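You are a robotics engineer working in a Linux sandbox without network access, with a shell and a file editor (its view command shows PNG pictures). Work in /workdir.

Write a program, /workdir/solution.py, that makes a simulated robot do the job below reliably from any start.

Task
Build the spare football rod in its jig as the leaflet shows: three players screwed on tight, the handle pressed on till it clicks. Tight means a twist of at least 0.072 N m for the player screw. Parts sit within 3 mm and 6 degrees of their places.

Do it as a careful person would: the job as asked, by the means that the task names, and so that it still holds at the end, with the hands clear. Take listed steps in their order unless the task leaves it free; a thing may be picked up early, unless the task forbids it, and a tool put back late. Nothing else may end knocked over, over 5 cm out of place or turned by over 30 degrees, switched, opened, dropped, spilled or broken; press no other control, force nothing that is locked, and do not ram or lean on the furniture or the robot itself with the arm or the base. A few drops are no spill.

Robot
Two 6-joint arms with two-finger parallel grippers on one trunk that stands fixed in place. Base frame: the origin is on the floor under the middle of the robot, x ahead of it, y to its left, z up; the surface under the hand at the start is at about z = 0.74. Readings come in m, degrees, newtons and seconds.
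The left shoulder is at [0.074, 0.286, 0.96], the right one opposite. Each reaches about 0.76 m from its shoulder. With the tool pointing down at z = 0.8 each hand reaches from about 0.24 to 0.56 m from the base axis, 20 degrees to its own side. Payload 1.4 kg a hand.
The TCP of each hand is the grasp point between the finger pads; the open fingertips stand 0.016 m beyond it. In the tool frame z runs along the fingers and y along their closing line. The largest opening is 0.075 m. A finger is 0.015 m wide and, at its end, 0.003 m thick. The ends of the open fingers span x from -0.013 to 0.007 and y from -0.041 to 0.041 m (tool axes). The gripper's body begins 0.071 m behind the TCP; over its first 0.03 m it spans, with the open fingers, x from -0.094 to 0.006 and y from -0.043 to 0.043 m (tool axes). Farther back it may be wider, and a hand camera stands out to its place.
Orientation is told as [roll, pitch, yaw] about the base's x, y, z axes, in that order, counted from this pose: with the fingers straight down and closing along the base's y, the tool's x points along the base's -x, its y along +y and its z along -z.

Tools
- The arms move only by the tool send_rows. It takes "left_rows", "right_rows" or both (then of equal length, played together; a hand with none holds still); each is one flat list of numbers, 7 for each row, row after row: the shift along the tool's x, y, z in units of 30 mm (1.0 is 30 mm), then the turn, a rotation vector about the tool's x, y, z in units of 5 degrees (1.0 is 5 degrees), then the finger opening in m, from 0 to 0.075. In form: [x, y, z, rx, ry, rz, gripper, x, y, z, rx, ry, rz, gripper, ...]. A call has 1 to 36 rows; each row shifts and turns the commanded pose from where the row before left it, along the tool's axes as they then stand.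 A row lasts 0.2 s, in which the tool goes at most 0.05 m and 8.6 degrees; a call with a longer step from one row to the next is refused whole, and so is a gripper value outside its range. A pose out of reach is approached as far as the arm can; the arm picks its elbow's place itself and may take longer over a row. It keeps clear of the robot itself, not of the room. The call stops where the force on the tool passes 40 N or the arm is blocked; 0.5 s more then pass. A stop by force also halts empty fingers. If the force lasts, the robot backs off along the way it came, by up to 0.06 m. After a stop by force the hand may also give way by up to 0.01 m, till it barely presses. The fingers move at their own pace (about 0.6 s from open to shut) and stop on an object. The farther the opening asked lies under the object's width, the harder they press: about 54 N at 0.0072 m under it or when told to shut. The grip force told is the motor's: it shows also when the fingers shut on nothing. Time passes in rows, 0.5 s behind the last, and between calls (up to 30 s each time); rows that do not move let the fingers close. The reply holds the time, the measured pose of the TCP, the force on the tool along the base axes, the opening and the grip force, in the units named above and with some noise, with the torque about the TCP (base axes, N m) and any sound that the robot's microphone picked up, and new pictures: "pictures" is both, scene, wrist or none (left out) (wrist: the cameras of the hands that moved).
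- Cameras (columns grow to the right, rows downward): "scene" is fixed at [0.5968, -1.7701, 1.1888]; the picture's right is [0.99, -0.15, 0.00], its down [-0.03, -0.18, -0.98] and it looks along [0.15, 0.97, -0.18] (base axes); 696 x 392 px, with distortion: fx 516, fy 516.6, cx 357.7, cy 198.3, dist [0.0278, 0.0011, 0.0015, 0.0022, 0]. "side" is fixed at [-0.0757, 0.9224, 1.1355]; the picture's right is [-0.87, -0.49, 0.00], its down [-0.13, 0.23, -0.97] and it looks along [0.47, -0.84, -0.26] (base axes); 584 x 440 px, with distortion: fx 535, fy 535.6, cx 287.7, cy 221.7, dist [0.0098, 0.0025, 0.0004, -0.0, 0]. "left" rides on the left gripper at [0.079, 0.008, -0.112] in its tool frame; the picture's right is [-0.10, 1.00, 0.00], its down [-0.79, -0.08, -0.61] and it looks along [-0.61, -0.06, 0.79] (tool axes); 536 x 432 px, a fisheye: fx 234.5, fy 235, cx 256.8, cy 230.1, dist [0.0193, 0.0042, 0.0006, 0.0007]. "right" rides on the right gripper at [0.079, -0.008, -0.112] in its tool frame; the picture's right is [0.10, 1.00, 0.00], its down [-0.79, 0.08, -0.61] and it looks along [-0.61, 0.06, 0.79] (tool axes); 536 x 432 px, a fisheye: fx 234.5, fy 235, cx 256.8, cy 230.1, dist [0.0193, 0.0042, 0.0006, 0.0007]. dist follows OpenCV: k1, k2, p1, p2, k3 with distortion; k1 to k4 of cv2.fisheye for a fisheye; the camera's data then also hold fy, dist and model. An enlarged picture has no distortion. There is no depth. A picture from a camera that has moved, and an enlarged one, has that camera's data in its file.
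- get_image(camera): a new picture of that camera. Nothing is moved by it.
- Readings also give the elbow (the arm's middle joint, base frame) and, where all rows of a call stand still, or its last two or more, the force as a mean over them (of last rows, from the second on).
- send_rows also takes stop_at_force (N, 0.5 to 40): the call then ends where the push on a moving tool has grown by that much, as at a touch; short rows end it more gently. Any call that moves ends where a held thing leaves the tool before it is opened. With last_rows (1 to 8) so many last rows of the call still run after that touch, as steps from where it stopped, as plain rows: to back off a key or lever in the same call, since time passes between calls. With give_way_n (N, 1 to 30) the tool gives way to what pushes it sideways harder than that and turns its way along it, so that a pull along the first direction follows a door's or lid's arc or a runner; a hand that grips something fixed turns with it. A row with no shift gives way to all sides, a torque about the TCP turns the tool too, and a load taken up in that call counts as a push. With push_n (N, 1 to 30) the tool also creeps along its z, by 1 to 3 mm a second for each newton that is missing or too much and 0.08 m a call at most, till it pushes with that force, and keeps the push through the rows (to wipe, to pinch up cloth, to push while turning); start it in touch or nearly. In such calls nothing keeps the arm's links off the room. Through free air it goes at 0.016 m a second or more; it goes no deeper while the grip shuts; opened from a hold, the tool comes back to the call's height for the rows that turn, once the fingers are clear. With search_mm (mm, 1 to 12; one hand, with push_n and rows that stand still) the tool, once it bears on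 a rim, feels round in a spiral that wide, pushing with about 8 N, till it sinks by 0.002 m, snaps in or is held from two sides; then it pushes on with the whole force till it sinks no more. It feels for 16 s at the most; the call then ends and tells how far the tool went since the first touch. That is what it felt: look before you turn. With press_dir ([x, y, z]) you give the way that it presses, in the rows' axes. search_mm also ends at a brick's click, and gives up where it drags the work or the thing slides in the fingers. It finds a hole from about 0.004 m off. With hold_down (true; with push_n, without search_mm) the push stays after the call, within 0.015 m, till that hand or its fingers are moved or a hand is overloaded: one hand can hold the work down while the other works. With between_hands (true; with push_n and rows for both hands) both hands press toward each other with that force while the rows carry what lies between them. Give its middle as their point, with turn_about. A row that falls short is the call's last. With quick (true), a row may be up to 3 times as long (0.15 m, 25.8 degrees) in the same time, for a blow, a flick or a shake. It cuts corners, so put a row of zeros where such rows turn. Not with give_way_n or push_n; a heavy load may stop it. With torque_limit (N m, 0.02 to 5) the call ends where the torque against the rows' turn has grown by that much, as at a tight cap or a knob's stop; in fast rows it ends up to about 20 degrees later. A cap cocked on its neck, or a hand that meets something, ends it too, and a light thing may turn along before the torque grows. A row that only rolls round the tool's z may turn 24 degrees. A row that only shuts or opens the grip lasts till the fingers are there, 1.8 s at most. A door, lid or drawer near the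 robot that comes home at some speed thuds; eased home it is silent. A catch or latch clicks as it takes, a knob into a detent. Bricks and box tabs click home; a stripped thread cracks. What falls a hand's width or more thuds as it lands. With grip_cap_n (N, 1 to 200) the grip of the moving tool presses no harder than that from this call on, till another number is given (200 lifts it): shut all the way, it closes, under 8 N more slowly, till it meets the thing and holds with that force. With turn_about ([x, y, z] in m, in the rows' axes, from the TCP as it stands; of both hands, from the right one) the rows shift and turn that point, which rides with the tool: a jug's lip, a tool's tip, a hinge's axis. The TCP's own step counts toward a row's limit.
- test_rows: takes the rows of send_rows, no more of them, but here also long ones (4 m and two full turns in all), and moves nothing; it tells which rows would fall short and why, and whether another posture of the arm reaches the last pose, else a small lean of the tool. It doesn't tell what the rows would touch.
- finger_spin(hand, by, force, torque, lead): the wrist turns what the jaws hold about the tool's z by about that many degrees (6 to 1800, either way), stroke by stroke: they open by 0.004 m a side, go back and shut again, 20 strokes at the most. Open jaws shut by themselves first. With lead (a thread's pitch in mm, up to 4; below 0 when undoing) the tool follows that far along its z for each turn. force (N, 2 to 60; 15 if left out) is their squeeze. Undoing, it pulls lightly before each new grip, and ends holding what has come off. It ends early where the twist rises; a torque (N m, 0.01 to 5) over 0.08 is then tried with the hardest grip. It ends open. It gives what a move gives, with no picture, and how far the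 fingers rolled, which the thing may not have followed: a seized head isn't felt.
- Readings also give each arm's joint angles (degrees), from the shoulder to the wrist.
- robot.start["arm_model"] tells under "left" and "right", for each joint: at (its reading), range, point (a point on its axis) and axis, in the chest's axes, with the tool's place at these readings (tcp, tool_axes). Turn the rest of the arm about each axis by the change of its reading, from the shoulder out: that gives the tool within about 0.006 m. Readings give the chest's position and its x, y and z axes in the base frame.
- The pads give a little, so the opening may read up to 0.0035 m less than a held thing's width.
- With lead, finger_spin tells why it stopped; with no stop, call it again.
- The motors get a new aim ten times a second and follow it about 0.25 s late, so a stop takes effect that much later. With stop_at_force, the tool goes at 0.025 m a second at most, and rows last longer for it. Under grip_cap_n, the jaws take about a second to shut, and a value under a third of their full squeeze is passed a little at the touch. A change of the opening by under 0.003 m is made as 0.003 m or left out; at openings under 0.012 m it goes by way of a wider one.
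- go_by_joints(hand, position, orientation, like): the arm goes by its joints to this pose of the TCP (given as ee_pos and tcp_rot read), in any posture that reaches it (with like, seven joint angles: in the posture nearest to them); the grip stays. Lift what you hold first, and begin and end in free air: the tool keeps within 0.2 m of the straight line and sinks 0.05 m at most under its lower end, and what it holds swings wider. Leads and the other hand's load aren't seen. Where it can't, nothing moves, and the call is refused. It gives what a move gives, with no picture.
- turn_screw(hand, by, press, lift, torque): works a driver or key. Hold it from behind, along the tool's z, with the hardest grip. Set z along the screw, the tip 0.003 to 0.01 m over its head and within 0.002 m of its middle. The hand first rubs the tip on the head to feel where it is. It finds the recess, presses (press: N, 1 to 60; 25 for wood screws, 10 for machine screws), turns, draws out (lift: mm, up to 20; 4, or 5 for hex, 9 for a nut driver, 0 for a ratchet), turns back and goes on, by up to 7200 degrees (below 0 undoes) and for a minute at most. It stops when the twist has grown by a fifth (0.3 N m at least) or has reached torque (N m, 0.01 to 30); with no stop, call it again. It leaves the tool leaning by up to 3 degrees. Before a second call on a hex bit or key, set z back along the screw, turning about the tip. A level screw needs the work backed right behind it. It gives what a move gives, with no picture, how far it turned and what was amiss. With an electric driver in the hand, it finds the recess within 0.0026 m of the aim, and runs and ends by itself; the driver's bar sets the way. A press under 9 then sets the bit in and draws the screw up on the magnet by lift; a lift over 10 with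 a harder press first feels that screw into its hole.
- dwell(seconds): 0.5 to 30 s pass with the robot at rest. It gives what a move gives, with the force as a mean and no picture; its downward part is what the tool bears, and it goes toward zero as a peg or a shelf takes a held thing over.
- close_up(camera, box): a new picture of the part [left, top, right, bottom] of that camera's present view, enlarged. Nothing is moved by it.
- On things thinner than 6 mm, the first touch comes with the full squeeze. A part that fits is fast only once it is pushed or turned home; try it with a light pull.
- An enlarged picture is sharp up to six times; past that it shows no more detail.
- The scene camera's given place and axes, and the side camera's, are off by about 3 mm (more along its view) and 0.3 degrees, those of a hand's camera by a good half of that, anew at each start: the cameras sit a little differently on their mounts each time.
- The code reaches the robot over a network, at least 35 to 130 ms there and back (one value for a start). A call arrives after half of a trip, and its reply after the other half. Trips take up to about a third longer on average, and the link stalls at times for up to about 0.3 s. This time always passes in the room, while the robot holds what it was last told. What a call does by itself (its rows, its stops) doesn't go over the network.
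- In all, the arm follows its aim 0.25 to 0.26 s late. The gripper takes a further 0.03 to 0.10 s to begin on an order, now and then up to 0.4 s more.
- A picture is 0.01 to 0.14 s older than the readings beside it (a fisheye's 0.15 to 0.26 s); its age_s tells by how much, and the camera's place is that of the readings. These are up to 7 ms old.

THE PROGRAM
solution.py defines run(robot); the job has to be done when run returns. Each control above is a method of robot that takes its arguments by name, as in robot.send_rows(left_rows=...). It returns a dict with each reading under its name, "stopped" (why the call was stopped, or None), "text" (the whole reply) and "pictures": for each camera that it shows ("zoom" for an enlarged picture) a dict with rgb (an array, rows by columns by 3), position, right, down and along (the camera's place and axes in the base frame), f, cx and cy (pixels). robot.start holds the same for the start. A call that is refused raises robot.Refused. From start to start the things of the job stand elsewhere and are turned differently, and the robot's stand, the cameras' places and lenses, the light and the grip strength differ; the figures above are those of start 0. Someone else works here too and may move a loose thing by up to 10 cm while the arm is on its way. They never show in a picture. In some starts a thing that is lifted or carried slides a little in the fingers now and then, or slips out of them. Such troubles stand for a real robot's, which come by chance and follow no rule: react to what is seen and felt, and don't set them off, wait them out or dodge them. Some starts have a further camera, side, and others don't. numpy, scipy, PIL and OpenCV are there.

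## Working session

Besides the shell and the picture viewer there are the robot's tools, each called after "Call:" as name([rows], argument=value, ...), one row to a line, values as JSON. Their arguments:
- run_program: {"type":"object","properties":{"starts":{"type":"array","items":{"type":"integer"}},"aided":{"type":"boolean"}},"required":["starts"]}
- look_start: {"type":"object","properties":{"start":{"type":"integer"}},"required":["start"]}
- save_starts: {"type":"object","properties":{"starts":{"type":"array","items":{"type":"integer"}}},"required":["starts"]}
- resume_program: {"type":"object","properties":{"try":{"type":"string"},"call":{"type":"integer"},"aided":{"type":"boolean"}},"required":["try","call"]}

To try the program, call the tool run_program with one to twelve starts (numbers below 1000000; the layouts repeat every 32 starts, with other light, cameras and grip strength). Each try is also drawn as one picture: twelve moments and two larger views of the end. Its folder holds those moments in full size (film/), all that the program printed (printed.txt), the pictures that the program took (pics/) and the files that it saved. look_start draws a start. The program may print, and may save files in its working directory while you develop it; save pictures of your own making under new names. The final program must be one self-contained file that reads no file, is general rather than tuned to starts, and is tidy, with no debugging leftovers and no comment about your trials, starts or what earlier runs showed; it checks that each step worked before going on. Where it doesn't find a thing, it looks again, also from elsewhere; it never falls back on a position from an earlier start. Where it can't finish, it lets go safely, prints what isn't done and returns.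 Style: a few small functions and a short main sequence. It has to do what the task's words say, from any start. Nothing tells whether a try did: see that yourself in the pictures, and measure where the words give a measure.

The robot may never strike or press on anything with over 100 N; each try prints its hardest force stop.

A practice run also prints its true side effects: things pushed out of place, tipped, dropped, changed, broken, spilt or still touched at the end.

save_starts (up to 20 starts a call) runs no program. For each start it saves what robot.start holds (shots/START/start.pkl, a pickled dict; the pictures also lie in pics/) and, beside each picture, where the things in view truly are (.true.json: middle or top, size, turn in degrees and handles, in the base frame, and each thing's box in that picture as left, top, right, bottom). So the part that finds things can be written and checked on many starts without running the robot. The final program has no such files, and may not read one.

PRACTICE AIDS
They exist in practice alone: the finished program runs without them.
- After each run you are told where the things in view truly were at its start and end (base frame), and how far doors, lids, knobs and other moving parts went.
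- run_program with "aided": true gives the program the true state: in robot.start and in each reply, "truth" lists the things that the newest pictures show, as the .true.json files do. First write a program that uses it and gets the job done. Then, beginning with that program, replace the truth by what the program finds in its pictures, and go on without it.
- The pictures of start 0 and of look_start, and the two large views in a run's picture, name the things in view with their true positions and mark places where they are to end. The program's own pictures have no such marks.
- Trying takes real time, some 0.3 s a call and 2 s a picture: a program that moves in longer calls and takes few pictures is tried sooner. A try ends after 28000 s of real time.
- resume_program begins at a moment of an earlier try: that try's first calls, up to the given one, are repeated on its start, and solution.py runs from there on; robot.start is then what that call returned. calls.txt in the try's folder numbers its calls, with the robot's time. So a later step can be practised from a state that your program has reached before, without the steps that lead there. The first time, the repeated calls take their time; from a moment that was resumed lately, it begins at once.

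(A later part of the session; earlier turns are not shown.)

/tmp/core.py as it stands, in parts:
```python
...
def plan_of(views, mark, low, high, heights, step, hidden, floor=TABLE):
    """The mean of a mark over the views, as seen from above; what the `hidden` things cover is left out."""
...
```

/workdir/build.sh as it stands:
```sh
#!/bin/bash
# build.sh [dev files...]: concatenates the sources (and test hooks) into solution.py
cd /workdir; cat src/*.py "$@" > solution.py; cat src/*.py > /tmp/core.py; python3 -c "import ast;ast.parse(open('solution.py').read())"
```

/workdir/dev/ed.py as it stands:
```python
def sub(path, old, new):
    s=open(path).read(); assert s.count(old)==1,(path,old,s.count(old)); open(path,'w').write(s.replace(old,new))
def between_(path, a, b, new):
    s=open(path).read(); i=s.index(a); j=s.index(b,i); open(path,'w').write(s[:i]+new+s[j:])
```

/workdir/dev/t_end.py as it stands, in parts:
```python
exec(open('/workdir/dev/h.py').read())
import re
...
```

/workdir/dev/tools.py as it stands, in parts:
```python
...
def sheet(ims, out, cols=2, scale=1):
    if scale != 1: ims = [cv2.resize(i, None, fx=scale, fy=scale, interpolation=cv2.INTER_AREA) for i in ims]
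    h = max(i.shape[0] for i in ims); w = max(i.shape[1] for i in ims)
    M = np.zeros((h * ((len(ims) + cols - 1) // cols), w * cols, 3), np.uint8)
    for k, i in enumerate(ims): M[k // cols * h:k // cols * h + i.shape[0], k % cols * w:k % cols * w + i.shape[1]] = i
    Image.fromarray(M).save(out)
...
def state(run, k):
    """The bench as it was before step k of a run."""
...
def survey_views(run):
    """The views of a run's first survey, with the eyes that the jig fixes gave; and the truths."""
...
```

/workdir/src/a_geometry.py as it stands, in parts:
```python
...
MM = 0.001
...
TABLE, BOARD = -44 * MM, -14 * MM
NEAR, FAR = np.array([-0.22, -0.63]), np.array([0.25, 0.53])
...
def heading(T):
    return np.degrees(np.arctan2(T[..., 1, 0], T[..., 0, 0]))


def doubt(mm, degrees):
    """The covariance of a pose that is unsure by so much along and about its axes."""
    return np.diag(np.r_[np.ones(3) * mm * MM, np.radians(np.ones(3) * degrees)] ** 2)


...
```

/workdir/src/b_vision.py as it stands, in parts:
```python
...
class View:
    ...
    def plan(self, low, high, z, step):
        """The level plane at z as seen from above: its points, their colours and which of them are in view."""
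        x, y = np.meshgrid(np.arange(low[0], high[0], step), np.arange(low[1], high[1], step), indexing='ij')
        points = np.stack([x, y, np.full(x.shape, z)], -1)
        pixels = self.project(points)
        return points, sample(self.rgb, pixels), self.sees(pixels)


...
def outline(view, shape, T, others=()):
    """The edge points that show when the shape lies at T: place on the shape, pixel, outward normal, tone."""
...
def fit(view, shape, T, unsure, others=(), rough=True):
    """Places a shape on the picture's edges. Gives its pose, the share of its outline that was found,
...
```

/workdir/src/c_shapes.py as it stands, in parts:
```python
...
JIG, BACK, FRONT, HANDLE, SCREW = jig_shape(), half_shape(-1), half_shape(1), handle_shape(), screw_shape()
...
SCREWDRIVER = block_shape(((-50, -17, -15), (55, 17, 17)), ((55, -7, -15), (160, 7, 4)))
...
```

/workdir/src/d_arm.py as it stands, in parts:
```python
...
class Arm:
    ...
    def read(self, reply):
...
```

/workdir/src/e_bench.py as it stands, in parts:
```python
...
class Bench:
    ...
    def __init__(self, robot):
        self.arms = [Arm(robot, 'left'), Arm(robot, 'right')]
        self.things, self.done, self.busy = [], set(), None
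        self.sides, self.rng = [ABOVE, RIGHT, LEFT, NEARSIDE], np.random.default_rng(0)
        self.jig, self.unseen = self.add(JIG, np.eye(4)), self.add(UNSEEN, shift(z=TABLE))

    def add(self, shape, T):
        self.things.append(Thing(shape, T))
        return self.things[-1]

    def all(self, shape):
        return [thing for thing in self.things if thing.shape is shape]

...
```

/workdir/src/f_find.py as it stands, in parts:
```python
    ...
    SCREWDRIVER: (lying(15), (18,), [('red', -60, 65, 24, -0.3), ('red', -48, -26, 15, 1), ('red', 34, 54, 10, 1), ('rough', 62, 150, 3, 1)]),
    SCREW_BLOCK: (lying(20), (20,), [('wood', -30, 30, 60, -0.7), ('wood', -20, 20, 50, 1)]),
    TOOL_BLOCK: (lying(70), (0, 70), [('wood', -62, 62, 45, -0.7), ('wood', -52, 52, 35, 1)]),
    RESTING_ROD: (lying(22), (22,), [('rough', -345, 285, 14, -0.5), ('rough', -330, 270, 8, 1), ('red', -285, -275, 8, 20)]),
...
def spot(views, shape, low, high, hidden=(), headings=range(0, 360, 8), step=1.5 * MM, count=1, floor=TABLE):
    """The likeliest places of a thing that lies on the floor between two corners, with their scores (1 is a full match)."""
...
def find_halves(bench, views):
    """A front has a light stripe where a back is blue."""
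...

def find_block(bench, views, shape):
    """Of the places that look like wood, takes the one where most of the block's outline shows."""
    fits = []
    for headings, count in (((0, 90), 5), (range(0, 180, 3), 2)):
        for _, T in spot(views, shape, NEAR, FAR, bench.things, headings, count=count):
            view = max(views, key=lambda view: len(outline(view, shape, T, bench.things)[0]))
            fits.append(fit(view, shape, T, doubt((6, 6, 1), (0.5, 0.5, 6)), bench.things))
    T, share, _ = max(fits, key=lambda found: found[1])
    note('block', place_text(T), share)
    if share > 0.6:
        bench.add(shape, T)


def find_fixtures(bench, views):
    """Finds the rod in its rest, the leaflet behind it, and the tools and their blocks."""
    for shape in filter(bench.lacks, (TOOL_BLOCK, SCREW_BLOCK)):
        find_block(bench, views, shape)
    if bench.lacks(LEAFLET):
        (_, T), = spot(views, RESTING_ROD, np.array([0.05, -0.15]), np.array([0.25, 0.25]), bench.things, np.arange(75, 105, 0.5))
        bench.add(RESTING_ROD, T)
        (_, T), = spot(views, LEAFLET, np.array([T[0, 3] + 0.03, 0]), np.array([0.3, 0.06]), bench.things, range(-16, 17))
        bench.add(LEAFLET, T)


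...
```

```bash
cd /workdir; cat src/h_build.py; cat dev/hooks.py
```

```text
# ---------------------------------------------------------------- the halves and the rod

def astray(arm, half, goal):
    """How far a half's corners lie from their places; what the camera tells along its line of sight counts for less."""
    corners = np.array([(-70, 0, 0), (10, 15, 0), (10, -15, 0)]) * MM
    off, ray = apply(half.T, corners) - apply(goal, corners), unit(apply(goal, corners) - apply(arm.tool, CAMERA))
    return np.linalg.norm(off - 0.65 * ray * (off * ray).sum(1, keepdims=True), axis=1).max()


def is_seated(arm, half, goal, tolerance):
    return astray(arm, half, goal) < tolerance and np.degrees(np.arccos(min(half.T[2, 2], 1))) < 1.7


def nest_view(y):
    return round_about((-0.02, y, BOARD), 0.06)


def seat(bench, arm, goal):
    """Sets a held half down on its place again and again, each time with a better aim, till it sinks in."""
    half, miss = arm.held, np.zeros(6)
    bench.travel(arm, arm.joints(shift(z=HOVER) @ goal @ inv(arm.hold)))
    for n in range(17):
        bench.fix(arm, check_hold(bench, arm, np.vstack([around(half), nest_view(goal[1, 3])]), sliding(arm)))
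        note('seen', n, mm(inv(goal) @ half.T), 'astray %.1f' % (astray(arm, half, goal) * 1000))
        if is_seated(arm, half, goal, (1.5 + 0.04 * n) * MM):
            return
        aim = goal @ twist(-miss * FLAT) @ shift(z=(10 if n == 0 else max(-4 - n, -10)) * MM)
        miss += max(0.6 / (1 + n / 2), 0.3) * (arm.peck(aim, arm.hold, 23 * MM * Z) - miss)
    raise Trouble('it did not go in')


def place_half(bench, shape, y):
    arm, goal = fetch(bench, shape, shift(y=y)[None])
    half = arm.held
    seat(bench, arm, goal)
    let_go(arm, goal)
    view = arm.look(np.vstack([around(half), nest_view(y)]))
    bench.fix(arm, view)
    found = refine(bench, view, half, doubt(2, 2))
    note('END', mm(inv(goal) @ half.T), 'astray %.1f' % (astray(arm, half, goal) * 1000))
    if not found or not is_seated(arm, half, goal, 2.2 * MM):
        raise Trouble('it does not lie in its nest')
    half.T, half.placed = goal, True


def clear_way(bench):
    """Moves the parts that lie where the rod's end will stand over them."""
    rod = Thing(ROD, ROD_HOME)
    relief = Relief([rod])
    for shape, goals in ((FRONT, shift(y=np.array(NESTS))), (SCREW, screw_goals(NESTS[2])), (HANDLE, handle_goals())):
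        for thing in bench.loose(shape):
            points = apply(thing.T, thing.skin())
            if relief.room(relief.wide, points + round_about(0, 0.012)[:, None] + 0.015 * Z).min() < -0.01:
                bench.busy = thing
                move(bench, thing, goals, [rod])


def take_rod(bench, rod, goal):
    """Takes the rod from its rest, or from where it lies; gives the arm."""
    if not refine(bench, bench.look_at(apply(rod.T, -0.23 * X), 0.22, 0.1), rod, doubt((5, 7, 1), (0.2, 0.2, 1))):
        raise Trouble('the rod is not where it was')
    cost, arm, n, *_ = plan(bench, rod, goal[None])
    if np.isinf(cost):
        raise Trouble('no grip was found for it')
    note('plan', arm, rod, n, goal, True, cost)
    take(bench, arm, rod, n)
    if rod.shape is RESTING_ROD:
        rod.shape = ROD
        bench.add(ROD_REST, rod.T)
    return arm


def lower_rod(bench, arm, goal):
    """Brings the held rod over the grooves, corrects its aim a few times and sets it down."""
    miss = np.zeros(6)
    for place in (shift(z=0.038 - arm.held.T[2, 3]) @ arm.held.T, shift(z=0.038) @ goal):
        arm.glide(place @ inv(arm.hold), step=0.008)
    for n, height in enumerate((16, 12, 12, -1)):
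        hold = arm.hold
        with contextlib.suppress(Trouble):
            bench.fix(arm, check_hold(bench, arm, nest_view(0), sliding(arm)))
        note('hold', mm(inv(hold) @ arm.hold))
        arm.hold = hold @ shift(x=(inv(hold) @ arm.hold)[0, 3])
        miss += 0.8 / (1 + n / 2) * (arm.peck(goal @ twist(-miss) @ shift(z=height * MM), arm.hold, 20 * MM * Z) - miss)
        note('peck', n, mm(inv(goal) @ arm.held.T), 'miss', (miss * 1000)[:3].round(1))


def lay_rod(bench):
    """Lays the rod in the grooves, a little short of the stop, and slides it home."""
    rod, goal = (bench.all(RESTING_ROD) + bench.all(ROD))[0], shift(y=-6 * MM) @ ROD_HOME
    arm = take_rod(bench, rod, goal)
    middle = apply(arm.hold, -30 * MM * X)
    arm.send([arm.aim] * 3, load=np.array([4.2 * Z, middle]))
    lower_rod(bench, arm, goal)
    for force, y in (((0, 0, -2), -6), ((0, 4, -1), -1), ((0, 10, -1), 2), ((0, 2, -1), 0.5)):
        arm.send([arm.joints(shift(y=y * MM) @ ROD_HOME @ inv(arm.hold))] * 5, load=np.array([force, middle]))
        note('push', force, mm(inv(ROD_HOME) @ rod.T))
    let_go(arm, ROD_HOME)
    found = refine(bench, bench.look_at(NESTS[1] * Y, 0.16, 0.06), rod, doubt((2, 0.3, 0.3), (4, 0.05, 0.05)))
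    note('END', mm(inv(ROD_HOME) @ rod.T))
    if not found or abs(rod.T[1, 3]) > 1.2 * MM or apart(rod.T, ROD_HOME)[1] > 12:
        raise Trouble('its holes do not stand over the nests')
    rod.T, rod.placed = ROD_HOME, True


# ---------------------------------------------------------------- the screws

FACE = 14 * MM


def screw_goals(y):
    """A screw that stands with its tip at the mouth of a player's hole, turned this way and that."""
    return shift(y=y, z=FACE + 31 * MM) @ turn(Z, np.arange(120, 241, 15.0)) @ turn(Y, 90)


def player_seen(bench, view, y, screw):
    """Where a player shows in the view, as against its nest. A front that has been pushed off its place has to be set again."""
    front = min(bench.all(FRONT), key=lambda front: apart(front.T, shift(y=y))[0])
    T, share, _ = fit(view, FRONT, shift(y=y), doubt((1, 1 if screw.placed else 6, 0.5), (0.5, 0.5, 1)), [screw])
    note('refine', view, front, T, share)
    if not screw.placed and (share < 0.4 or abs(T[1, 3] - y) > 5 * MM):
        front.T, front.placed = T, False
        bench.done.discard((place_half, FRONT, y))
        raise Trouble('the player is not in its nest')
    return T @ shift(y=-y)


def depth(arm, tip):
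    return FACE - (arm.tool @ tip)[2, 3]


def sink(arm, tip, y):
    """Presses a screw that stands in a front's hole on through the rod. The front is loose on the rod:
    the screw draws it to and fro till their holes line up. Says whether it went through."""
    over = shift(y=y - (arm.tool @ tip)[1, 3], z=depth(arm, tip) - 13 * MM) @ arm.tool
    for sway in (0, 3, -3, 6, -6, 9, -9):
        arm.glide(shift(y=sway * MM) @ over, step=0.002)
        note('sway', sway, mm(shift(y=-y, z=-FACE) @ arm.tool @ tip))
        if depth(arm, tip) > 10 * MM:
            arm.glide(shift(z=-6 * MM) @ over, step=0.002)
            note('deep', mm(shift(y=-y, z=-FACE) @ arm.tool @ tip))
            break
    return depth(arm, tip) > 13 * MM


def enter(bench, arm, y, goal):
    """Sets a held screw's tip down by its hole again and again, each time with a better aim, till it sinks in."""
    screw, gripped, mouth, miss = arm.held, arm.hold, shift(y=y, z=FACE), np.zeros(6)
    bench.travel(arm, arm.joints(shift(z=0.015) @ goal @ inv(arm.hold)))
    for n in range(20):
        unsure = doubt((1.5, 0.7, 0.5), (0.1, 1, 2)) if n else doubt((1.5, 0.7, 1), (0.1, 4, 2))
        view = check_hold(bench, arm, np.vstack([around(Thing(FRONT, shift(y=y))), screw.T[:3, 3]]), unsure)
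        if abs((inv(gripped) @ arm.hold)[0, 3]) > 4 * MM or apart(gripped, arm.hold)[1] > 18:
            raise Trouble('it has slid in the fingers')
        bench.fix(arm, view)
        off = player_seen(bench, view, y, screw)
        point, eye = apply(inv(off), [apply(screw.T, 31 * MM * X), view.eye[:3, 3]])
        if n > 1 and abs(point[2] - FACE) < 3 * MM:
            point += (point - eye) * (FACE - point[2]) / (point - eye)[2]
        tip = pose((arm.hold @ inv(goal))[:3, :3], apply(inv(arm.tool), point))
        aim = mouth @ twist(-miss * FLAT) @ shift(*bench.rng.normal(size=2) * n * 0.06 * MM, z=(3 if n == 0 else -6) * MM)
        note('tip', ((point - mouth[:3, 3]) / MM).round(1), 'hold', place_text(arm.hold))
        miss += max(0.6 / (1 + n / 2), 0.3) * (arm.peck(aim, tip, 16 * MM * Z) - miss)
        note('peck', n, mm(inv(mouth) @ arm.tool @ tip), 'miss', (miss * 1000)[:3].round(1))
        if depth(arm, tip) > 3 * MM:
            if sink(arm, tip, y - (off @ mouth)[1, 3] + y):
                return
            arm.glide(shift(z=15 * MM) @ arm.tool, step=0.004)
    raise Trouble('it did not go in')


def head_height(bench, arm, screw, y):
    """Looks at an upright screw; gives how far its head stands over the player, or None if it does not show."""
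    view = arm.look(np.vstack([around(Thing(FRONT, shift(y=y))), (0, y, 0.035)]))
    bench.fix(arm, view)
    off = player_seen(bench, view, y, screw)
    others = [Thing(shape, off @ T) for shape, T in ((FRONT, shift(y=y)), (BACK, shift(y=y)), (ROD, ROD_HOME))]
    for higher in (0, 6, 12, -5):
        guess = off @ shift(z=higher * MM) @ screw.T
        seen, share, _ = fit(view, SCREW, guess, doubt((2, 0.15, 0.15), (0.1, 0.5, 0.5)), others)
        note('refine', view, screw, seen, share)
        if share > 0.55:
            screw.T = inv(off) @ guess @ shift(x=(inv(guess) @ seen)[0, 3])
            return screw.T[2, 3] - 4 * MM - FACE


def set_screw(bench, y):
    arm, goal = fetch(bench, SCREW, screw_goals(y))
    screw = arm.held
    enter(bench, arm, y, goal)
    let_go(arm, shift(y=y, z=FACE + 8.2 * MM) @ turn(Y, 90))
    screw.placed = True
    gap = head_height(bench, arm, screw, y)
    note('END gap', gap)
    if gap is None:
        screw.T, screw.placed = shift(y=y, z=BOARD - TABLE) @ LOOKS[SCREW][0], False
        raise Trouble('no screw stands in the hole')


def on_head(place, yaw, tilt):
    """The tool's pose with the lower corners of its fingertips at the middle of a screw's head."""
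    return hand_at(place, yaw, tilt) @ shift(x=-np.minimum(tilt / 6, 3.5) * MM)


def plan_stroke(bench, place):
    """The arm, the tilt and the headings, clockwise, of the longest stroke that can be made round an upright screw."""
    relief, yaws, best = Relief(bench.things), np.arange(150, -151, -5.0), []
    for arm, tilt in itertools.product(bench.arms, range(10, 41, 5)):
        q = np.array([arm.joints(on_head(place + z * Z, yaws, tilt)) for z in (3 * MM, 25 * MM)])
        fine = (relief.admits(arm, q, 20 * MM, relief.tight - 0.02) & (spare(q) > 9)).all(0)
        ends = np.flatnonzero(np.diff(np.r_[0, fine, 0])).reshape(-1, 2)
        best += [(min(b - a, 31) - tilt / 3, arm, tilt, yaws[a + max(b - a - 31, 0) // 2:b][:31]) for a, b in ends]
    if not best:
        raise Trouble('no hand can turn it')
    return max(best, key=lambda b: b[0])[1:]


def resists(arm, way, torque):
    """Turns what the hand holds along a way; says whether the twist reached the torque before its end."""
    try:
        arm.follow(arm.joints(way), torque_limit=torque)
    except Trouble as stop:
        if 'torque' not in str(stop):
            raise
        return True
    return False


def tighten(bench, y):
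    """Turns a screw in by its head, stroke by stroke, till it lies on the player and has twice borne the twist."""
    screw, place = min(bench.all(SCREW), key=lambda screw: abs(screw.T[1, 3] - y)), np.array([0, y, FACE])
    arm, tilt, yaws = plan_stroke(bench, place)
    bench.travel(arm, arm.joints(on_head(place + 0.025 * Z, yaws[0], tilt)))
    arm.wide = 20 * MM
    arm.grip(arm.wide)
    torque, borne, gap = 0.17, 0, screw.T[2, 3] - 4 * MM - FACE
    for _ in range(40):
        seen = head_height(bench, arm, screw, y)
        gap += 0 if seen is None else 0.6 * (seen - gap)
        screw.T[2, 3] = FACE + 4 * MM + gap
        head = place + max(gap - MM, MM) * Z
        arm.land(on_head(head, yaws[0], tilt), 1.2 * MM)
        arm.grip(0)
        gripped, down = 6 * MM < arm.width < 10 * MM, gap < MM
        tight = gripped and resists(arm, on_head(head, yaws[1:], tilt), float(np.clip(torque, 0.09, 0.14)))
        note('STROKE', arm.hand, tilt, yaws[0], yaws[-1], 'gap %.2f' % (gap * 1000), seen, arm.width, arm.reply[arm.hand + '_grip_force'], torque, tight, arm.heard)
        gap = max(gap - 0.3 * MM * (gripped and not tight), 0)
        borne += tight and down
        torque -= 0.01 * (gripped and down and not tight)
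        if borne == 2:
            return let_go(arm)
        arm.grip(arm.wide)
        turned = yaws[:np.argmin(apart(on_head(head, yaws, tilt), arm.tool)[1]) + 1]
        arm.follow(arm.joints(on_head(head + 0.012 * Z, np.r_[turned[::-2], yaws[0]], tilt)))
    raise Trouble('it did not get tight')


# ---------------------------------------------------------------- the handle

HANDLE_HOME, RUN, FLEX = shift(y=-335 * MM) @ turn(Z, 90), 45 * MM, 0.55 * MM


def handle_goals():
    """The handle just before the rod's end, on one or another of its flats."""
    return HANDLE_HOME @ shift(x=-RUN - 4 * MM) @ turn(X, np.array([0, 45, -45.0]))


def sight(bench, arm):
    """Sees how the handle sits in the hand and where the rod's end is; gives the view."""
    points = np.vstack([round_about(-0.275 * Y, 0.012), apply(arm.held.T, round_about(0.04 * X, 0.02))])
    view = check_hold(bench, arm, points, doubt((2, 0.5, 1.5), (1, 2, 1)))
    arm.fix(view, [arm.held], ROD_END)
    return view


def line_up(bench, arm, goal):
    miss = np.zeros(6)
    for n in range(10):
        sight(bench, arm)
        mouth = apply(inv(goal) @ arm.held.T, 0.05 * X)
        note('line', n, mm(inv(goal) @ arm.held.T), (mouth / MM).round(1), place_text(arm.hold))
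        if n > 1 and np.linalg.norm(mouth[1:]) < 0.9 * MM:
            return
        miss += max(0.7 / (1 + n / 2), 0.3) * (arm.peck(goal @ twist(-miss), arm.hold, 20 * MM * Z) - miss)


def push(arm, home, along, force):
    """Aims the held handle at a place along the rod, with a force; gives how far it has truly come."""
    aim = arm.joints(shift(z=0.5 * MM) @ home @ shift(x=along + FLEX * force) @ inv(arm.hold))
    arm.send(np.linspace(arm.aim, aim, 5)[1:], load=np.array([force * Y, arm.hold[:3, 3]]))
    note('PUSH', force, mm(inv(home) @ arm.held.T), arm.reply[arm.hand + '_force'], arm.heard)
    return (inv(home) @ arm.held.T)[0, 3] - FLEX * force


def slide_on(arm, home):
    """Pushes the handle along the rod, harder where it sticks, till it clicks; says whether it did."""
    along, force, arm.heard = -RUN - 4 * MM, 0, ''
    while force <= (8 if along < 10 * MM - RUN else 30):
        before, along = along, push(arm, home, min(along + 3 * MM, 2 * MM), force)
        if 'snap' in arm.heard:
            break
        force = force + 2 if along - before < 1.5 * MM else max(force - 2, 2)
    push(arm, home, along, 0)
    return 'snap' in arm.heard


def press_handle(bench):
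    arm, goal = fetch(bench, HANDLE, handle_goals())
    handle, home = arm.held, goal @ shift(x=RUN + 4 * MM)
    bench.travel(arm, arm.joints(shift(z=0.02) @ goal @ inv(arm.hold)))
    if shows_bore(bench, sight(bench, arm), handle, handle.T) is False:
        raise Trouble('its closed end faces the rod')
    for _ in range(4):
        line_up(bench, arm, goal)
        if slide_on(arm, home):
            sight(bench, arm)
            note('END', mm(inv(home) @ handle.T))
            handle.placed = True
            return let_go(arm, home)
        arm.glide(goal @ inv(arm.hold), step=0.004)
    raise Trouble('it did not click')


# ---- dev hooks
import pickle, warnings, traceback; warnings.simplefilter("ignore")
np.set_printoptions(precision=2, suppress=True, linewidth=200)
LOG, MOVES, CTX, STATES = [], [], {}, {}
def mm(T):
    d = untwist(T); return np.r_[d[:3] * 1000, np.degrees(d[3:])].round(1)
def dump():
    pickle.dump(LOG, open('log.pkl', 'wb')); pickle.dump(MOVES, open('moves.pkl', 'wb')); pickle.dump(STATES, open('states.pkl', 'wb'))
_send = Arm.send
def send_logged(self, aims, *a, **k):
    q0, aim0 = self.q, self.aim
    try:
        return _send(self, aims, *a, **k)
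    finally:
        MOVES.append(dict(n=CTX['robot'].n, hand=self.hand, q0=q0, aim0=aim0, aims=np.atleast_2d(aims), q=self.q, aim=self.aim, force=self.reply[self.hand + '_force'], torque=self.reply[self.hand + '_torque'], told=self.told, tool=self.tool, width=self.width, clock=self.reply['clock']))
Arm.send = send_logged
class Spy:
    def __init__(self, robot):
        self._r, self.start, self.Refused, self.truth, self.n, self.pics = robot, robot.start, robot.Refused, robot.start.get('truth'), 0, 0
    def __getattr__(self, name):
        def call(**k):
            self.n += 1
            r = getattr(self._r, name)(**k)
            self.pics += len(r.get('pictures') or ())
            if r.get('truth'): self.truth = r['truth']
            if r.get('heard'): say('HEARD', r['heard'])
            if r.get('stopped') and 'torque' not in r['stopped']: say('STOPPED', r['stopped'])
            return r
        return call
NAMES = {JIG: 'jig', BACK: 'back', FRONT: 'front', HANDLE: 'handle', ROD: 'rod', RESTING_ROD: 'rrod', SCREW: 'screw', SCREW_BLOCK: 'sblock', TOOL_BLOCK: 'tblock', SCREWDRIVER: 'driver', ROD_REST: 'rest', LEAFLET: 'leaflet', UNSEEN: 'unseen', ROD_END: 'end'}
NOTES = open('notes.txt', 'w')
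def say(*a):
    print('[%d]' % CTX['robot'].n, *a, file=NOTES, flush=True)
def place_text(T):
    return '(%.1f %.1f %.1f | %.1f %.1f %.1f)' % (*(T[:3, 3] * 1000), *Rotation.from_matrix(T[:3, :3]).as_euler('xyz', degrees=True))
def note(tag, *a):
    if tag in ('fix', 'refine', 'near'):
        view, thing, T, share = a
        LOG[view.number]['items'].append((tag, NAMES.get(thing.shape, 'jig'), view.eye, thing.T, T, share))
        say('v%d' % view.number, tag, NAMES.get(thing.shape), '%.2f' % share, place_text(T), 'moved', mm(inv(thing.T) @ T))
    elif tag == 'plan':
        arm, thing, n, place, direct, cost = a; g = GRIPS[thing.shape]
        say('PLAN %.1f' % cost, arm.hand, NAMES[thing.shape], place_text(thing.T), 'grip', place_text(g.poses[n] @ inv(pose(DOWN))), round(g.openings[n], 4), 'to', place_text(place), direct)
    elif tag == 'grip':
        arm, thing, grip = a
        say('grip off', mm(inv(thing.T @ grip) @ arm.tool), 'q', arm.q.round(0))
    elif tag == 'step':
        bench, name = a; names = list(STEPS.values())
        if name in names:
            k = names.index(name); again = sum(1 for key in STATES if key % 100 == k)
            say('STEP', k + 100 * again, name, 'clock', bench.arms[0].reply['clock'], bench.arms[1].reply['clock']); save_state(bench, k + 100 * again); dump()
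            if k == 2 and not again:
                for t in bench.things: say('  ', NAMES[t.shape], place_text(t.T))
            if k == CTX.get('until'): raise SystemExit
    else:
        say(tag, *a)
_look = Arm.look
def look_logged(self, *a, **k):
    view = _look(self, *a, **k); view.number = len(LOG)
    LOG.append(dict(lens={k: v for k, v in view.lens.items() if k != 'rgb'}, pic=self.robot.pics - 1, eye=view.eye, free=cv2.imencode('.png', view.free)[1], items=[], truth=self.robot.truth, n=self.robot.n, tool=self.tool, hand=self.hand, width=self.width, q=self.q))
    return view
Arm.look = look_logged
def save_state(bench, k):
    arms = []
    for a in bench.arms:
        d = {k: v for k, v in a.__dict__.items() if k not in ('robot', 'reply', 'held')}; d['lens'] = {k: v for k, v in a.lens.items() if k != 'rgb'}
        d['held'] = bench.things.index(a.held) if a.held else None; arms.append(d)
    STATES[k] = pickle.dumps(dict(things=[(NAMES[t.shape], t.T, t.placed) for t in bench.things], arms=arms, n=CTX['robot'].n, k=k, sides=bench.sides, done=[list(STEPS).index(s) for s in bench.done], more=[(t.troubles, t.shunned) for t in bench.things]))
def restore(robot, state):
    s = pickle.loads(state); shapes = {v: k for k, v in NAMES.items()}
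    bench = Bench.__new__(Bench); bench.unseen = bench.busy = None; bench.arms = []; bench.things = []; bench.sides = s['sides']; bench.rng = np.random.default_rng(0)
    for n, T, placed in s['things']:
        bench.add(shapes[n], T).placed = placed
        if n == 'unseen': bench.unseen = bench.things[-1]
    bench.jig = bench.things[0]; bench.done = {list(STEPS)[k] for k in s.get('done', range(s['k']))}
    for t, m in zip(bench.things, s.get('more', ())): t.troubles, t.shunned = m
    for d in s['arms']:
        a = Arm.__new__(Arm); a.__dict__.update(d); a.robot = robot; a.reply = robot.start; a.lens = dict(a.lens, rgb=np.zeros((432, 536, 3))); bench.arms.append(a)
        a.held = None if a.held is None else bench.things[a.held]
    return bench, s
_run = run
def run(robot):
    robot = CTX['robot'] = Spy(robot)
    try:
        if 'STATE' in globals():
            bench, s = restore(robot, STATE); robot.n = s['n']
            if 'experiment' in globals():
                return experiment(bench)
            undone = work(bench)
            attempt(bench, 'taking the hands clear', withdraw); print('undone', undone[:1])
        else:
            _run(robot)
    except SystemExit:
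        pass
    except Exception:
        say(traceback.format_exc()); print(traceback.format_exc()[-600:])
    finally:
        dump()
```

```bash
cd /workdir; cat dev/h.py dev/tools.py dev/ed.py | head -220; ls runs | tail -20; ls shots
```

```text
exec(open('/tmp/core.py').read()); exec(open('/workdir/dev/tools.py').read())
import pickle, glob, sys
from PIL import Image
np.set_printoptions(precision=3, suppress=True, linewidth=200)
def draw(view, items, scale=1, text=''):
    im = cv2.resize(view.lens['rgb'], None, fx=scale, fy=scale, interpolation=cv2.INTER_CUBIC)
    im[cv2.resize(view.free, im.shape[1::-1], interpolation=cv2.INTER_NEAREST) == 0, 2] //= 2
    for it in items:
        P, uv, n, tone = outline(view, *it)
        for u, t in zip(uv, tone):
            cv2.circle(im, tuple(int(x) for x in ((u + 0.5) * scale - 0.5) * 16), 12, (255, 0, 0) if t.any() else (0, 255, 0), -1, cv2.LINE_AA, 4)
    cv2.putText(im, text, (5, 18), 0, 0.55, (255, 255, 0), 2)
    return im
def sheet(ims, out, cols=2, scale=1):
    if scale != 1: ims = [cv2.resize(i, None, fx=scale, fy=scale, interpolation=cv2.INTER_AREA) for i in ims]
    h = max(i.shape[0] for i in ims); w = max(i.shape[1] for i in ims)
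    M = np.zeros((h * ((len(ims) + cols - 1) // cols), w * cols, 3), np.uint8)
    for k, i in enumerate(ims): M[k // cols * h:k // cols * h + i.shape[0], k % cols * w:k % cols * w + i.shape[1]] = i
    Image.fromarray(M).save(out)
def mm(T):
    d = untwist(T); return np.r_[d[:3] * 1000, np.degrees(d[3:])].round(1)
COL = [(200,0,0),(0,150,0),(0,0,220),(200,140,0),(160,0,160),(0,160,160),(0,0,0)]
def plot(series, title='', size=(430, 300), xs=None):
    im = np.full((size[1], size[0], 3), 255, np.uint8)
    lo = min(np.nanmin(s) for s in series); hi = max(np.nanmax(s) for s in series) + 1e-9
    xs = xs if xs is not None else [np.arange(len(s)) for s in series]
    x0 = min(np.min(x) for x in xs); x1 = max(np.max(x) for x in xs) + 1e-9
    f = lambda x, y: np.c_[40 + (np.asarray(x) - x0) / (x1 - x0) * (size[0] - 50), size[1] - 15 - (np.asarray(y) - lo) / (hi - lo) * (size[1] - 35)].astype(np.int32)
    for v in np.linspace(lo, hi, 6):
        p = f([x0, x1], [v, v]); cv2.line(im, tuple(map(int, p[0])), tuple(map(int, p[1])), (220,) * 3); cv2.putText(im, '%.2f' % v, (0, int(p[0, 1])), 0, 0.35, (0, 0, 0))
    for k, (x, s) in enumerate(zip(xs, series)):
        cv2.polylines(im, [f(x, s)], False, COL[k % 7], 1, cv2.LINE_AA)
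    cv2.putText(im, title + '  x:%.1f..%.1f' % (x0, x1), (60, 12), 0, 0.45, (0, 0, 0)); return im
def load(run, numbers=None):
    out = pickle.load(open(f'/workdir/runs/{run}/log.pkl', 'rb'))
    pics = sorted((p for p in glob.glob(f'/workdir/runs/{run}/pics/*.png') if '/000_' not in p), key=lambda p: int(p.split('/')[-1].split('_')[0]))
    for k, r in enumerate(out):
        if numbers is not None and k not in numbers: continue
        if 'pic' in r:
            r['lens']['rgb'] = np.array(Image.open(pics[r['pic']]).convert('RGB'))
            v = View(r['lens'], r['eye']); v.free = cv2.imdecode(r['free'], 0)
        else:
            v = View(r['lens'], r['eye']); v.free = np.unpackbits(r['free'])[:v.free.size].reshape(v.free.shape)
        r['view'] = v
    return out
def bundle(make, par, free, obs, rounds=4):
    """obs: [view, T, others]"""
    for it in range(rounds):
        shape = make(par); H = np.zeros((len(free),) * 2); g = np.zeros(len(free)); ss = nn = 0
        shapes = [make({**par, k: par[k] + 1e-6}) for k in free]
        for o in obs:
            o[1], share, _ = fit(o[0], shape, o[1], doubt(3, 3), o[2], rough=False)
            if share < 0.35: continue
            P, uv, n, tone = outline(o[0], shape, o[1], o[2])
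            off, st = peaks(o[0], uv, n, tone, 5)
            w = st * np.exp(-0.5 * (off / (2.5 if it < rounds / 2 else 1.2)) ** 2); w /= w.sum(1, keepdims=True) + .15
            r = (w * off).sum(1) / (w.sum(1) + 1e-9); w = w.sum(1)
            Jp = np.einsum('ni,nij->nj', n, motion(o[0], o[1], P, uv))
            us = [outline(o[0], s, o[1], o[2])[1] for s in shapes]
            if any(len(u) != len(uv) for u in us): print('skip'); continue
            Js = np.stack([((u - uv) * n).sum(1) / 1e-6 for u in us], 1)
            A = Jp.T * w @ Jp + np.eye(6); B = Jp.T * w @ Js
            H += Js.T * w @ Js - B.T @ np.linalg.solve(A, B)
            g += Js.T * w @ r - B.T @ np.linalg.solve(A, Jp.T * w @ r)
            ss += (w * r * r).sum(); nn += w.sum()
        d = np.linalg.solve(H + np.eye(len(free)) * 3, g)
        for k, v in zip(free, d): par[k] += float(np.clip(v, -1, 1))
    print('rms %.2f' % np.sqrt(ss / nn), {k: round(par[k], 2) for k in free})
def truths(L):
    """name -> list of (xy in jig frame, yaw)"""
    th = {}
    for r in L:
        for t in (r.get('truth') or []):
            if 'size' in t: th[(t['name'], tuple(t['centre']))] = t
    o = np.array([t['centre'] for t in th.values() if t['name'] == 'screw block'][0][:2]) + (.061, .33)
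    out = {}
    for t in th.values(): out.setdefault(t['name'], []).append((np.array(t['centre'][:2]) - o, t['yaw']))
    return out
def note(*a): pass
SHAPES = dict(jig=JIG, back=BACK, front=FRONT, handle=HANDLE, rod=ROD, rrod=RESTING_ROD, screw=SCREW, sblock=SCREW_BLOCK, tblock=TOOL_BLOCK, driver=SCREWDRIVER, rest=ROD_REST, leaflet=LEAFLET, end=ROD_END)
def show(run, numbers, out='/tmp/a.png', cols=3, scale=1, bare=False):
    L = load(run, numbers); ims = []
    for k in numbers:
        r = L[k]; last = {}
        for tag, name, eye, T0, T, share in r['items']: last[name] = (SHAPES[name], r['eye'] @ inv(eye) @ T, share)
        ims.append(draw(r['view'], [] if bare else [x[:2] for x in last.values()], 1, 'v%d ' % k + ' '.join('%s %.2f' % (n, x[2]) for n, x in last.items())))
    sheet(ims, out, cols, scale)
class _R: pass
def offline(n):
    rb = _R(); rb.start = pickle.load(open(f'/workdir/shots/{n}/start.pkl', 'rb')); b = Bench(rb)
    things, errors = pickle.load(open(f'/workdir/dev/lay{n}.pkl', 'rb'))
    b.things = [Thing(SHAPES[k], T) for k, T in things]
    for a, e in zip(b.arms, errors): a.error = e
    return b
def state(run, k):
    """The bench as it was before step k of a run."""
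    s = pickle.loads(pickle.load(open(f'/workdir/runs/{run}/states.pkl', 'rb'))[k])
    bench = Bench.__new__(Bench); bench.unseen = bench.busy = None; bench.arms = []; bench.things = []; bench.sides = s['sides']; bench.rng = np.random.default_rng(0)
    shapes = dict(SHAPES, unseen=UNSEEN)
    for n, T, placed in s['things']:
        bench.add(shapes[n], T).placed = placed
        if n == 'unseen': bench.unseen = bench.things[-1]
    bench.jig = bench.things[0]
    for d in s['arms']:
        a = Arm.__new__(Arm); a.__dict__.update(d); a.held = None; bench.arms.append(a)
    return bench
def fake(bench):
    def follow(self, way, *a, **k): self.q = self.aim = np.atleast_2d(way)[-1]; print('  move', self.hand, len(way), self.q.round())
    Arm.follow = follow; Arm.look = lambda self, *a: None; Bench.fix = lambda *a: None
def timeline(run, names=None, tol=0.0015):
    """Prints when the truth of a thing changes (jig frame, mm)."""
    L = pickle.load(open(f'/workdir/runs/{run}/log.pkl', 'rb')); seen = []; o = None
    for r in L:
        for t in r.get('truth') or []:
            if t['name'] == 'screw block' and o is None: o = np.array(t['centre'][:2]) + (.06, .33)
    for k, r in enumerate(L):
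        for t in r.get('truth') or []:
            if 'centre' not in t or (names and not any(n in t['name'] for n in names)): continue
            c = np.r_[np.array(t['centre'][:2]) - o, t['centre'][2] - 0.784]
            if not any(n == t['name'] and np.abs(c - p).max() < tol for n, p in seen):
                seen.append((t['name'], c)); print('v%d [%d]' % (k, r['n']), t['name'], (c * 1000).round(0), t.get('yaw'), {a: b for a, b in t.items() if a not in ('name', 'centre', 'yaw', 'size', 'box', 'top', 'boxes')} or '')
def survey_views(run):
    """The views of a run's first survey, with the eyes that the jig fixes gave; and the truths."""
    L0 = pickle.load(open(f'/workdir/runs/{run}/log.pkl', 'rb')); n1 = pickle.loads(pickle.load(open(f'/workdir/runs/{run}/states.pkl', 'rb'))[1])['n']
    ks = [k for k, r in enumerate(L0) if r['n'] > n1][:14]; L = load(run, ks)
    for k in ks:
        for tag, name, eye, T0, T, share in L[k]['items']:
            if tag == 'fix' and share >= .55: L[k]['view'].eye = inv(T) @ eye
    return [L[k]['view'] for k in ks], truths(L0[:ks[-1]])
def sub(path, old, new):
    s=open(path).read(); assert s.count(old)==1,(path,old,s.count(old)); open(path,'w').write(s.replace(old,new))
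def between_(path, a, b, new):
    s=open(path).read(); i=s.index(a); j=s.index(b,i); open(path,'w').write(s[:i]+new+s[j:])
019_start10
020_start10
021_start10
022_start10
023_start10
024_start10
025_start10
026_start10
027_start10
028_start10
029_start10
030_start10
031_start0
031_start10
032_start0
032_start1
032_start10
032_start2
032_start3
032_start4
0
1
10
11
2
3
4
5
6
7
8
9
```

```bash
cd /workdir; ./build.sh; cat > /tmp/t1.py <<'E'
exec(open('/workdir/dev/h.py').read())
ims=[]
for run in sys.argv[1:]:
    views,tr=survey_views(run); b=state(run,2)
    print(run,{k:[(np.round(p*1000),y) for p,y in v] for k,v in tr.items() if 'block' in k or 'driver' in k})
    low,high=np.array([-.2,-.65]),np.array([.2,-.2])
    for z in (20,70):
        tot=0;w=0
        for v in views:
            pts,col,seen=v.plan(low,high,TABLE+z*MM,1.5*MM)
            s=seen/((pts[...,0]-v.eye[0,3])**2+(pts[...,1]-v.eye[1,3])**2+.01)**4
            tot=tot+col*s[...,None]; w=w+s
        ims.append((tot/(w[...,None]+1e-9)).astype(np.uint8))
        p=plan_of(views,'wood',low,high,(z,),1.5*MM,[b.jig]); ims.append(np.repeat((p*255).astype(np.uint8)[...,None],3,2))
sheet(ims,'/tmp/a.png',4,1)
E
python3 /tmp/t1.py 032_start1 032_start2 032_start3
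```

```text
032_start1 {'screw block': [(array([ -61., -330.]), -90.0)], 'electric cross screwdriver': [(array([  54., -481.]), 0.0)], 'tool block': [(array([  54., -480.]), 0.0)], 'cross screwdriver': [(array([-16., 355.]), 0.0)]}
032_start2 {'electric cross screwdriver': [(array([  54., -481.]), 0.0)], 'screw block': [(array([ -61., -330.]), -90.0)], 'tool block': [(array([  54., -480.]), 0.0)], 'cross screwdriver': [(array([-13., 378.]), -11.0)]}
032_start3 {'screw block': [(array([ -61., -330.]), -90.0)], 'electric cross screwdriver': [(array([  54., -481.]), 0.0)], 'tool block': [(array([  54., -480.]), 0.0)], 'cross screwdriver': [(array([-38., 394.]), -17.0)]}
```

View /tmp/a.png

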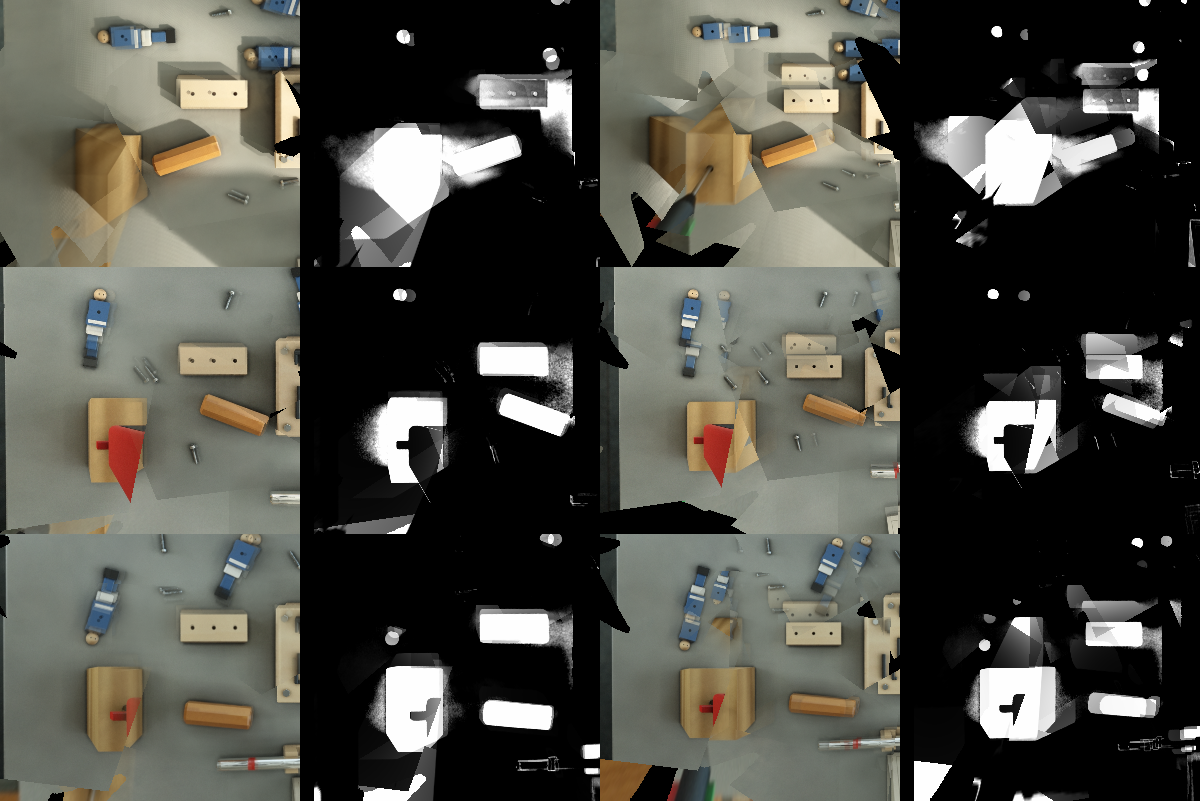

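```bash
cd /workdir; cat > /tmp/e.py <<'E'
exec(open('/workdir/dev/ed.py').read())
sub('src/f_find.py',"""[('wood', -30, 30, 60, -0.7), ('wood', -20, 20, 50, 1)]),""","""[('wood', -30, 30, 60, -0.4), ('wood', -20, 20, 50, 1), ('rough', -23, 23, 53, 3), ('rough', -17, 17, 47, 0)]),""")
sub('src/f_find.py',"""[('wood', -62, 62, 45, -0.7), ('wood', -52, 52, 35, 1)]),""","""[('wood', -62, 62, 45, -0.7), ('wood', -52, 52, 35, 1), ('red', -40, 52, 30, 1)]),""")
between_('src/f_find.py','def find_block','def find_fixtures','''def find_block(bench, views, shape):
    """Of the places that look like a block, takes the one where most of its outline shows."""
    fits = []
    for headings in ((0,), (90,), range(0, 180, 3)):
        for _, T in spot(views, shape, NEAR, FAR, bench.things, headings, count=3):
            for view in sorted(views, key=lambda view: len(outline(view, shape, T, bench.things)[0]))[-3:]:
                fits.append(fit(view, shape, T, doubt((10, 10, 1), (0.5, 0.5, 5)), bench.things))
    T, share, _ = max(fits, key=lambda found: found[1])
    note('block', place_text(T), share, sorted((round(f[1], 2), place_text(f[0])) for f in fits)[::-1][1:8])
    if share > 0.8 - 0.1 * bench.surveys:
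        bench.add(shape, T)


''')
sub('src/e_bench.py',"self.things, self.done, self.busy = [], set(), None","self.things, self.done, self.busy, self.surveys = [], set(), None, 0")
E
python3 /tmp/e.py; ./build.sh; cat > /tmp/t1.py <<'E'
exec(open('/workdir/dev/h.py').read())
def note(tag,*a):
    if tag=='block': print('   ',a)
def place_text(T): return str((T[:2,3]*1000).round())+' %.0f'%heading(T)
for run in sys.argv[1:]:
    views,tr=survey_views(run); b=state(run,2); b.surveys=1; b.things=[t for t in b.things if t.shape in (JIG,HANDLE,SCREWDRIVER)]
    t0=time.time(); find_halves(b,views); find_fixtures(b,views); print(run,len(b.all(BACK)),len(b.all(FRONT)),'%.0f s'%(time.time()-t0))
E
python3 /tmp/t1.py 032_start0 032_start1 032_start2 032_start3 032_start4 032_start10
```

```text
    ('[  55. -479.] 0', np.float64(1.0), [(np.float64(1.0), '[  55. -479.] 0'), (np.float64(1.0), '[  54. -481.] -0'), (np.float64(1.0), '[  54. -481.] -0'), (np.float64(0.96), '[  53. -483.] -0'), (np.float64(0.96), '[  53. -483.] -0'), (np.float64(0.71), '[  38. -497.] 90'), (np.float64(0.68), '[ -75. -319.] 90')])
    ('[ -62. -333.] -0', np.float64(1.0), [(np.float64(1.0), '[ -62. -333.] -0'), (np.float64(1.0), '[ -62. -331.] -0'), (np.float64(1.0), '[ -62. -331.] -0'), (np.float64(1.0), '[ -60. -330.] 0'), (np.float64(1.0), '[ -60. -330.] 0'), (np.float64(0.46), '[148. -90.] -0'), (np.float64(0.46), '[148. -90.] -0')])
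032_start0 3 3 14 s
    ('[  51. -484.] 0', np.float64(1.0), [(np.float64(1.0), '[  53. -487.] -0'), (np.float64(1.0), '[  51. -484.] 0'), (np.float64(1.0), '[  51. -484.] 0'), (np.float64(1.0), '[  38. -497.] 90'), (np.float64(0.99), '[  53. -487.] 180'), (np.float64(0.99), '[  53. -487.] -0'), (np.float64(0.94), '[  56. -485.] 0')])
    ('[137. -23.] 4', np.float64(0.5135135135135135), [(np.float64(0.49), '[147.  34.] 4'), (np.float64(0.49), '[147.  26.] 4'), (np.float64(0.48), '[153. -43.] 5'), (np.float64(0.44), '[150. -11.] 4'), (np.float64(0.44), '[139. -44.] 4'), (np.float64(0.39), '[148.  23.] 3'), (np.float64(0.39), '[ 184. -131.] 6')])
032_start1 3 3 14 s
    ('[  57. -483.] 0', np.float64(1.0), [(np.float64(1.0), '[  57. -483.] 0'), (np.float64(1.0), '[  57. -483.] 0'), (np.float64(1.0), '[  53. -485.] -0'), (np.float64(1.0), '[  53. -485.] -0'), (np.float64(1.0), '[  53. -482.] 0'), (np.float64(1.0), '[  53. -482.] 0'), (np.float64(0.85), '[  38. -497.] 90')])
    ('[ -60. -335.] -0', np.float64(1.0), [(np.float64(1.0), '[ -62. -333.] -0'), (np.float64(1.0), '[ -60. -335.] -0'), (np.float64(1.0), '[ -60. -335.] -0'), (np.float64(1.0), '[ -60. -330.] 0'), (np.float64(1.0), '[ -60. -330.] 0'), (np.float64(0.6), '[158. 206.] -0'), (np.float64(0.6), '[158. 206.] -0')])
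032_start2 3 3 13 s
    ('[  55. -479.] -0', np.float64(0.971830985915493), [(np.float64(0.97), '[  55. -479.] -0'), (np.float64(0.95), '[  53. -481.] 0'), (np.float64(0.95), '[  53. -481.] 0'), (np.float64(0.92), '[  53. -481.] 0'), (np.float64(0.92), '[  53. -481.] 0'), (np.float64(0.7), '[ -75. -320.] 90'), (np.float64(0.7), '[  36. -464.] 90')])
    ('[ -60. -330.] 0', np.float64(1.0), [(np.float64(1.0), '[ -62. -330.] -0'), (np.float64(1.0), '[ -60. -330.] 0'), (np.float64(1.0), '[ -60. -330.] 0'), (np.float64(0.87), '[ -62. -331.] -0'), (np.float64(0.87), '[ -62. -331.] -0'), (np.float64(0.29), '[ 129. -143.] -6'), (np.float64(0.29), '[ 129. -138.] -5')])
032_start3 3 3 13 s
    ('[  56. -485.] 0', np.float64(1.0), [(np.float64(1.0), '[  56. -485.] 0'), (np.float64(1.0), '[  53. -486.] -0'), (np.float64(1.0), '[  53. -486.] -0'), (np.float64(1.0), '[  53. -486.] -0'), (np.float64(0.96), '[  52. -484.] -0'), (np.float64(0.96), '[  52. -484.] -0'), (np.float64(0.71), '[ -75. -319.] 90')])
    ('[ -61. -336.] -0', np.float64(1.0), [(np.float64(1.0), '[ -62. -331.] 0'), (np.float64(1.0), '[ -62. -331.] 0'), (np.float64(1.0), '[ -61. -336.] -0'), (np.float64(1.0), '[ -61. -336.] -0'), (np.float64(1.0), '[ -60. -330.] 0'), (np.float64(1.0), '[ -60. -330.] 0'), (np.float64(0.46), '[147. -32.] -1')])
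032_start4 3 3 13 s
    ('[  54. -483.] 0', np.float64(1.0), [(np.float64(1.0), '[  54. -483.] 0'), (np.float64(1.0), '[  50. -487.] -0'), (np.float64(1.0), '[  50. -487.] -0'), (np.float64(1.0), '[  50. -487.] -0'), (np.float64(0.94), '[  50. -483.] -0'), (np.float64(0.94), '[  50. -483.] -0'), (np.float64(0.73), '[ -75. -319.] 90')])
    ('[ -65. -337.] -0', np.float64(1.0), [(np.float64(1.0), '[ -65. -337.] -0'), (np.float64(1.0), '[ -60. -330.] 0'), (np.float64(1.0), '[ -60. -330.] 0'), (np.float64(1.0), '[ -60. -330.] 0'), (np.float64(1.0), '[ -60. -330.] 0'), (np.float64(0.55), '[ 166. -197.] 91'), (np.float64(0.48), '[121. -59.] 0')])
032_start10 3 3 12 s
```

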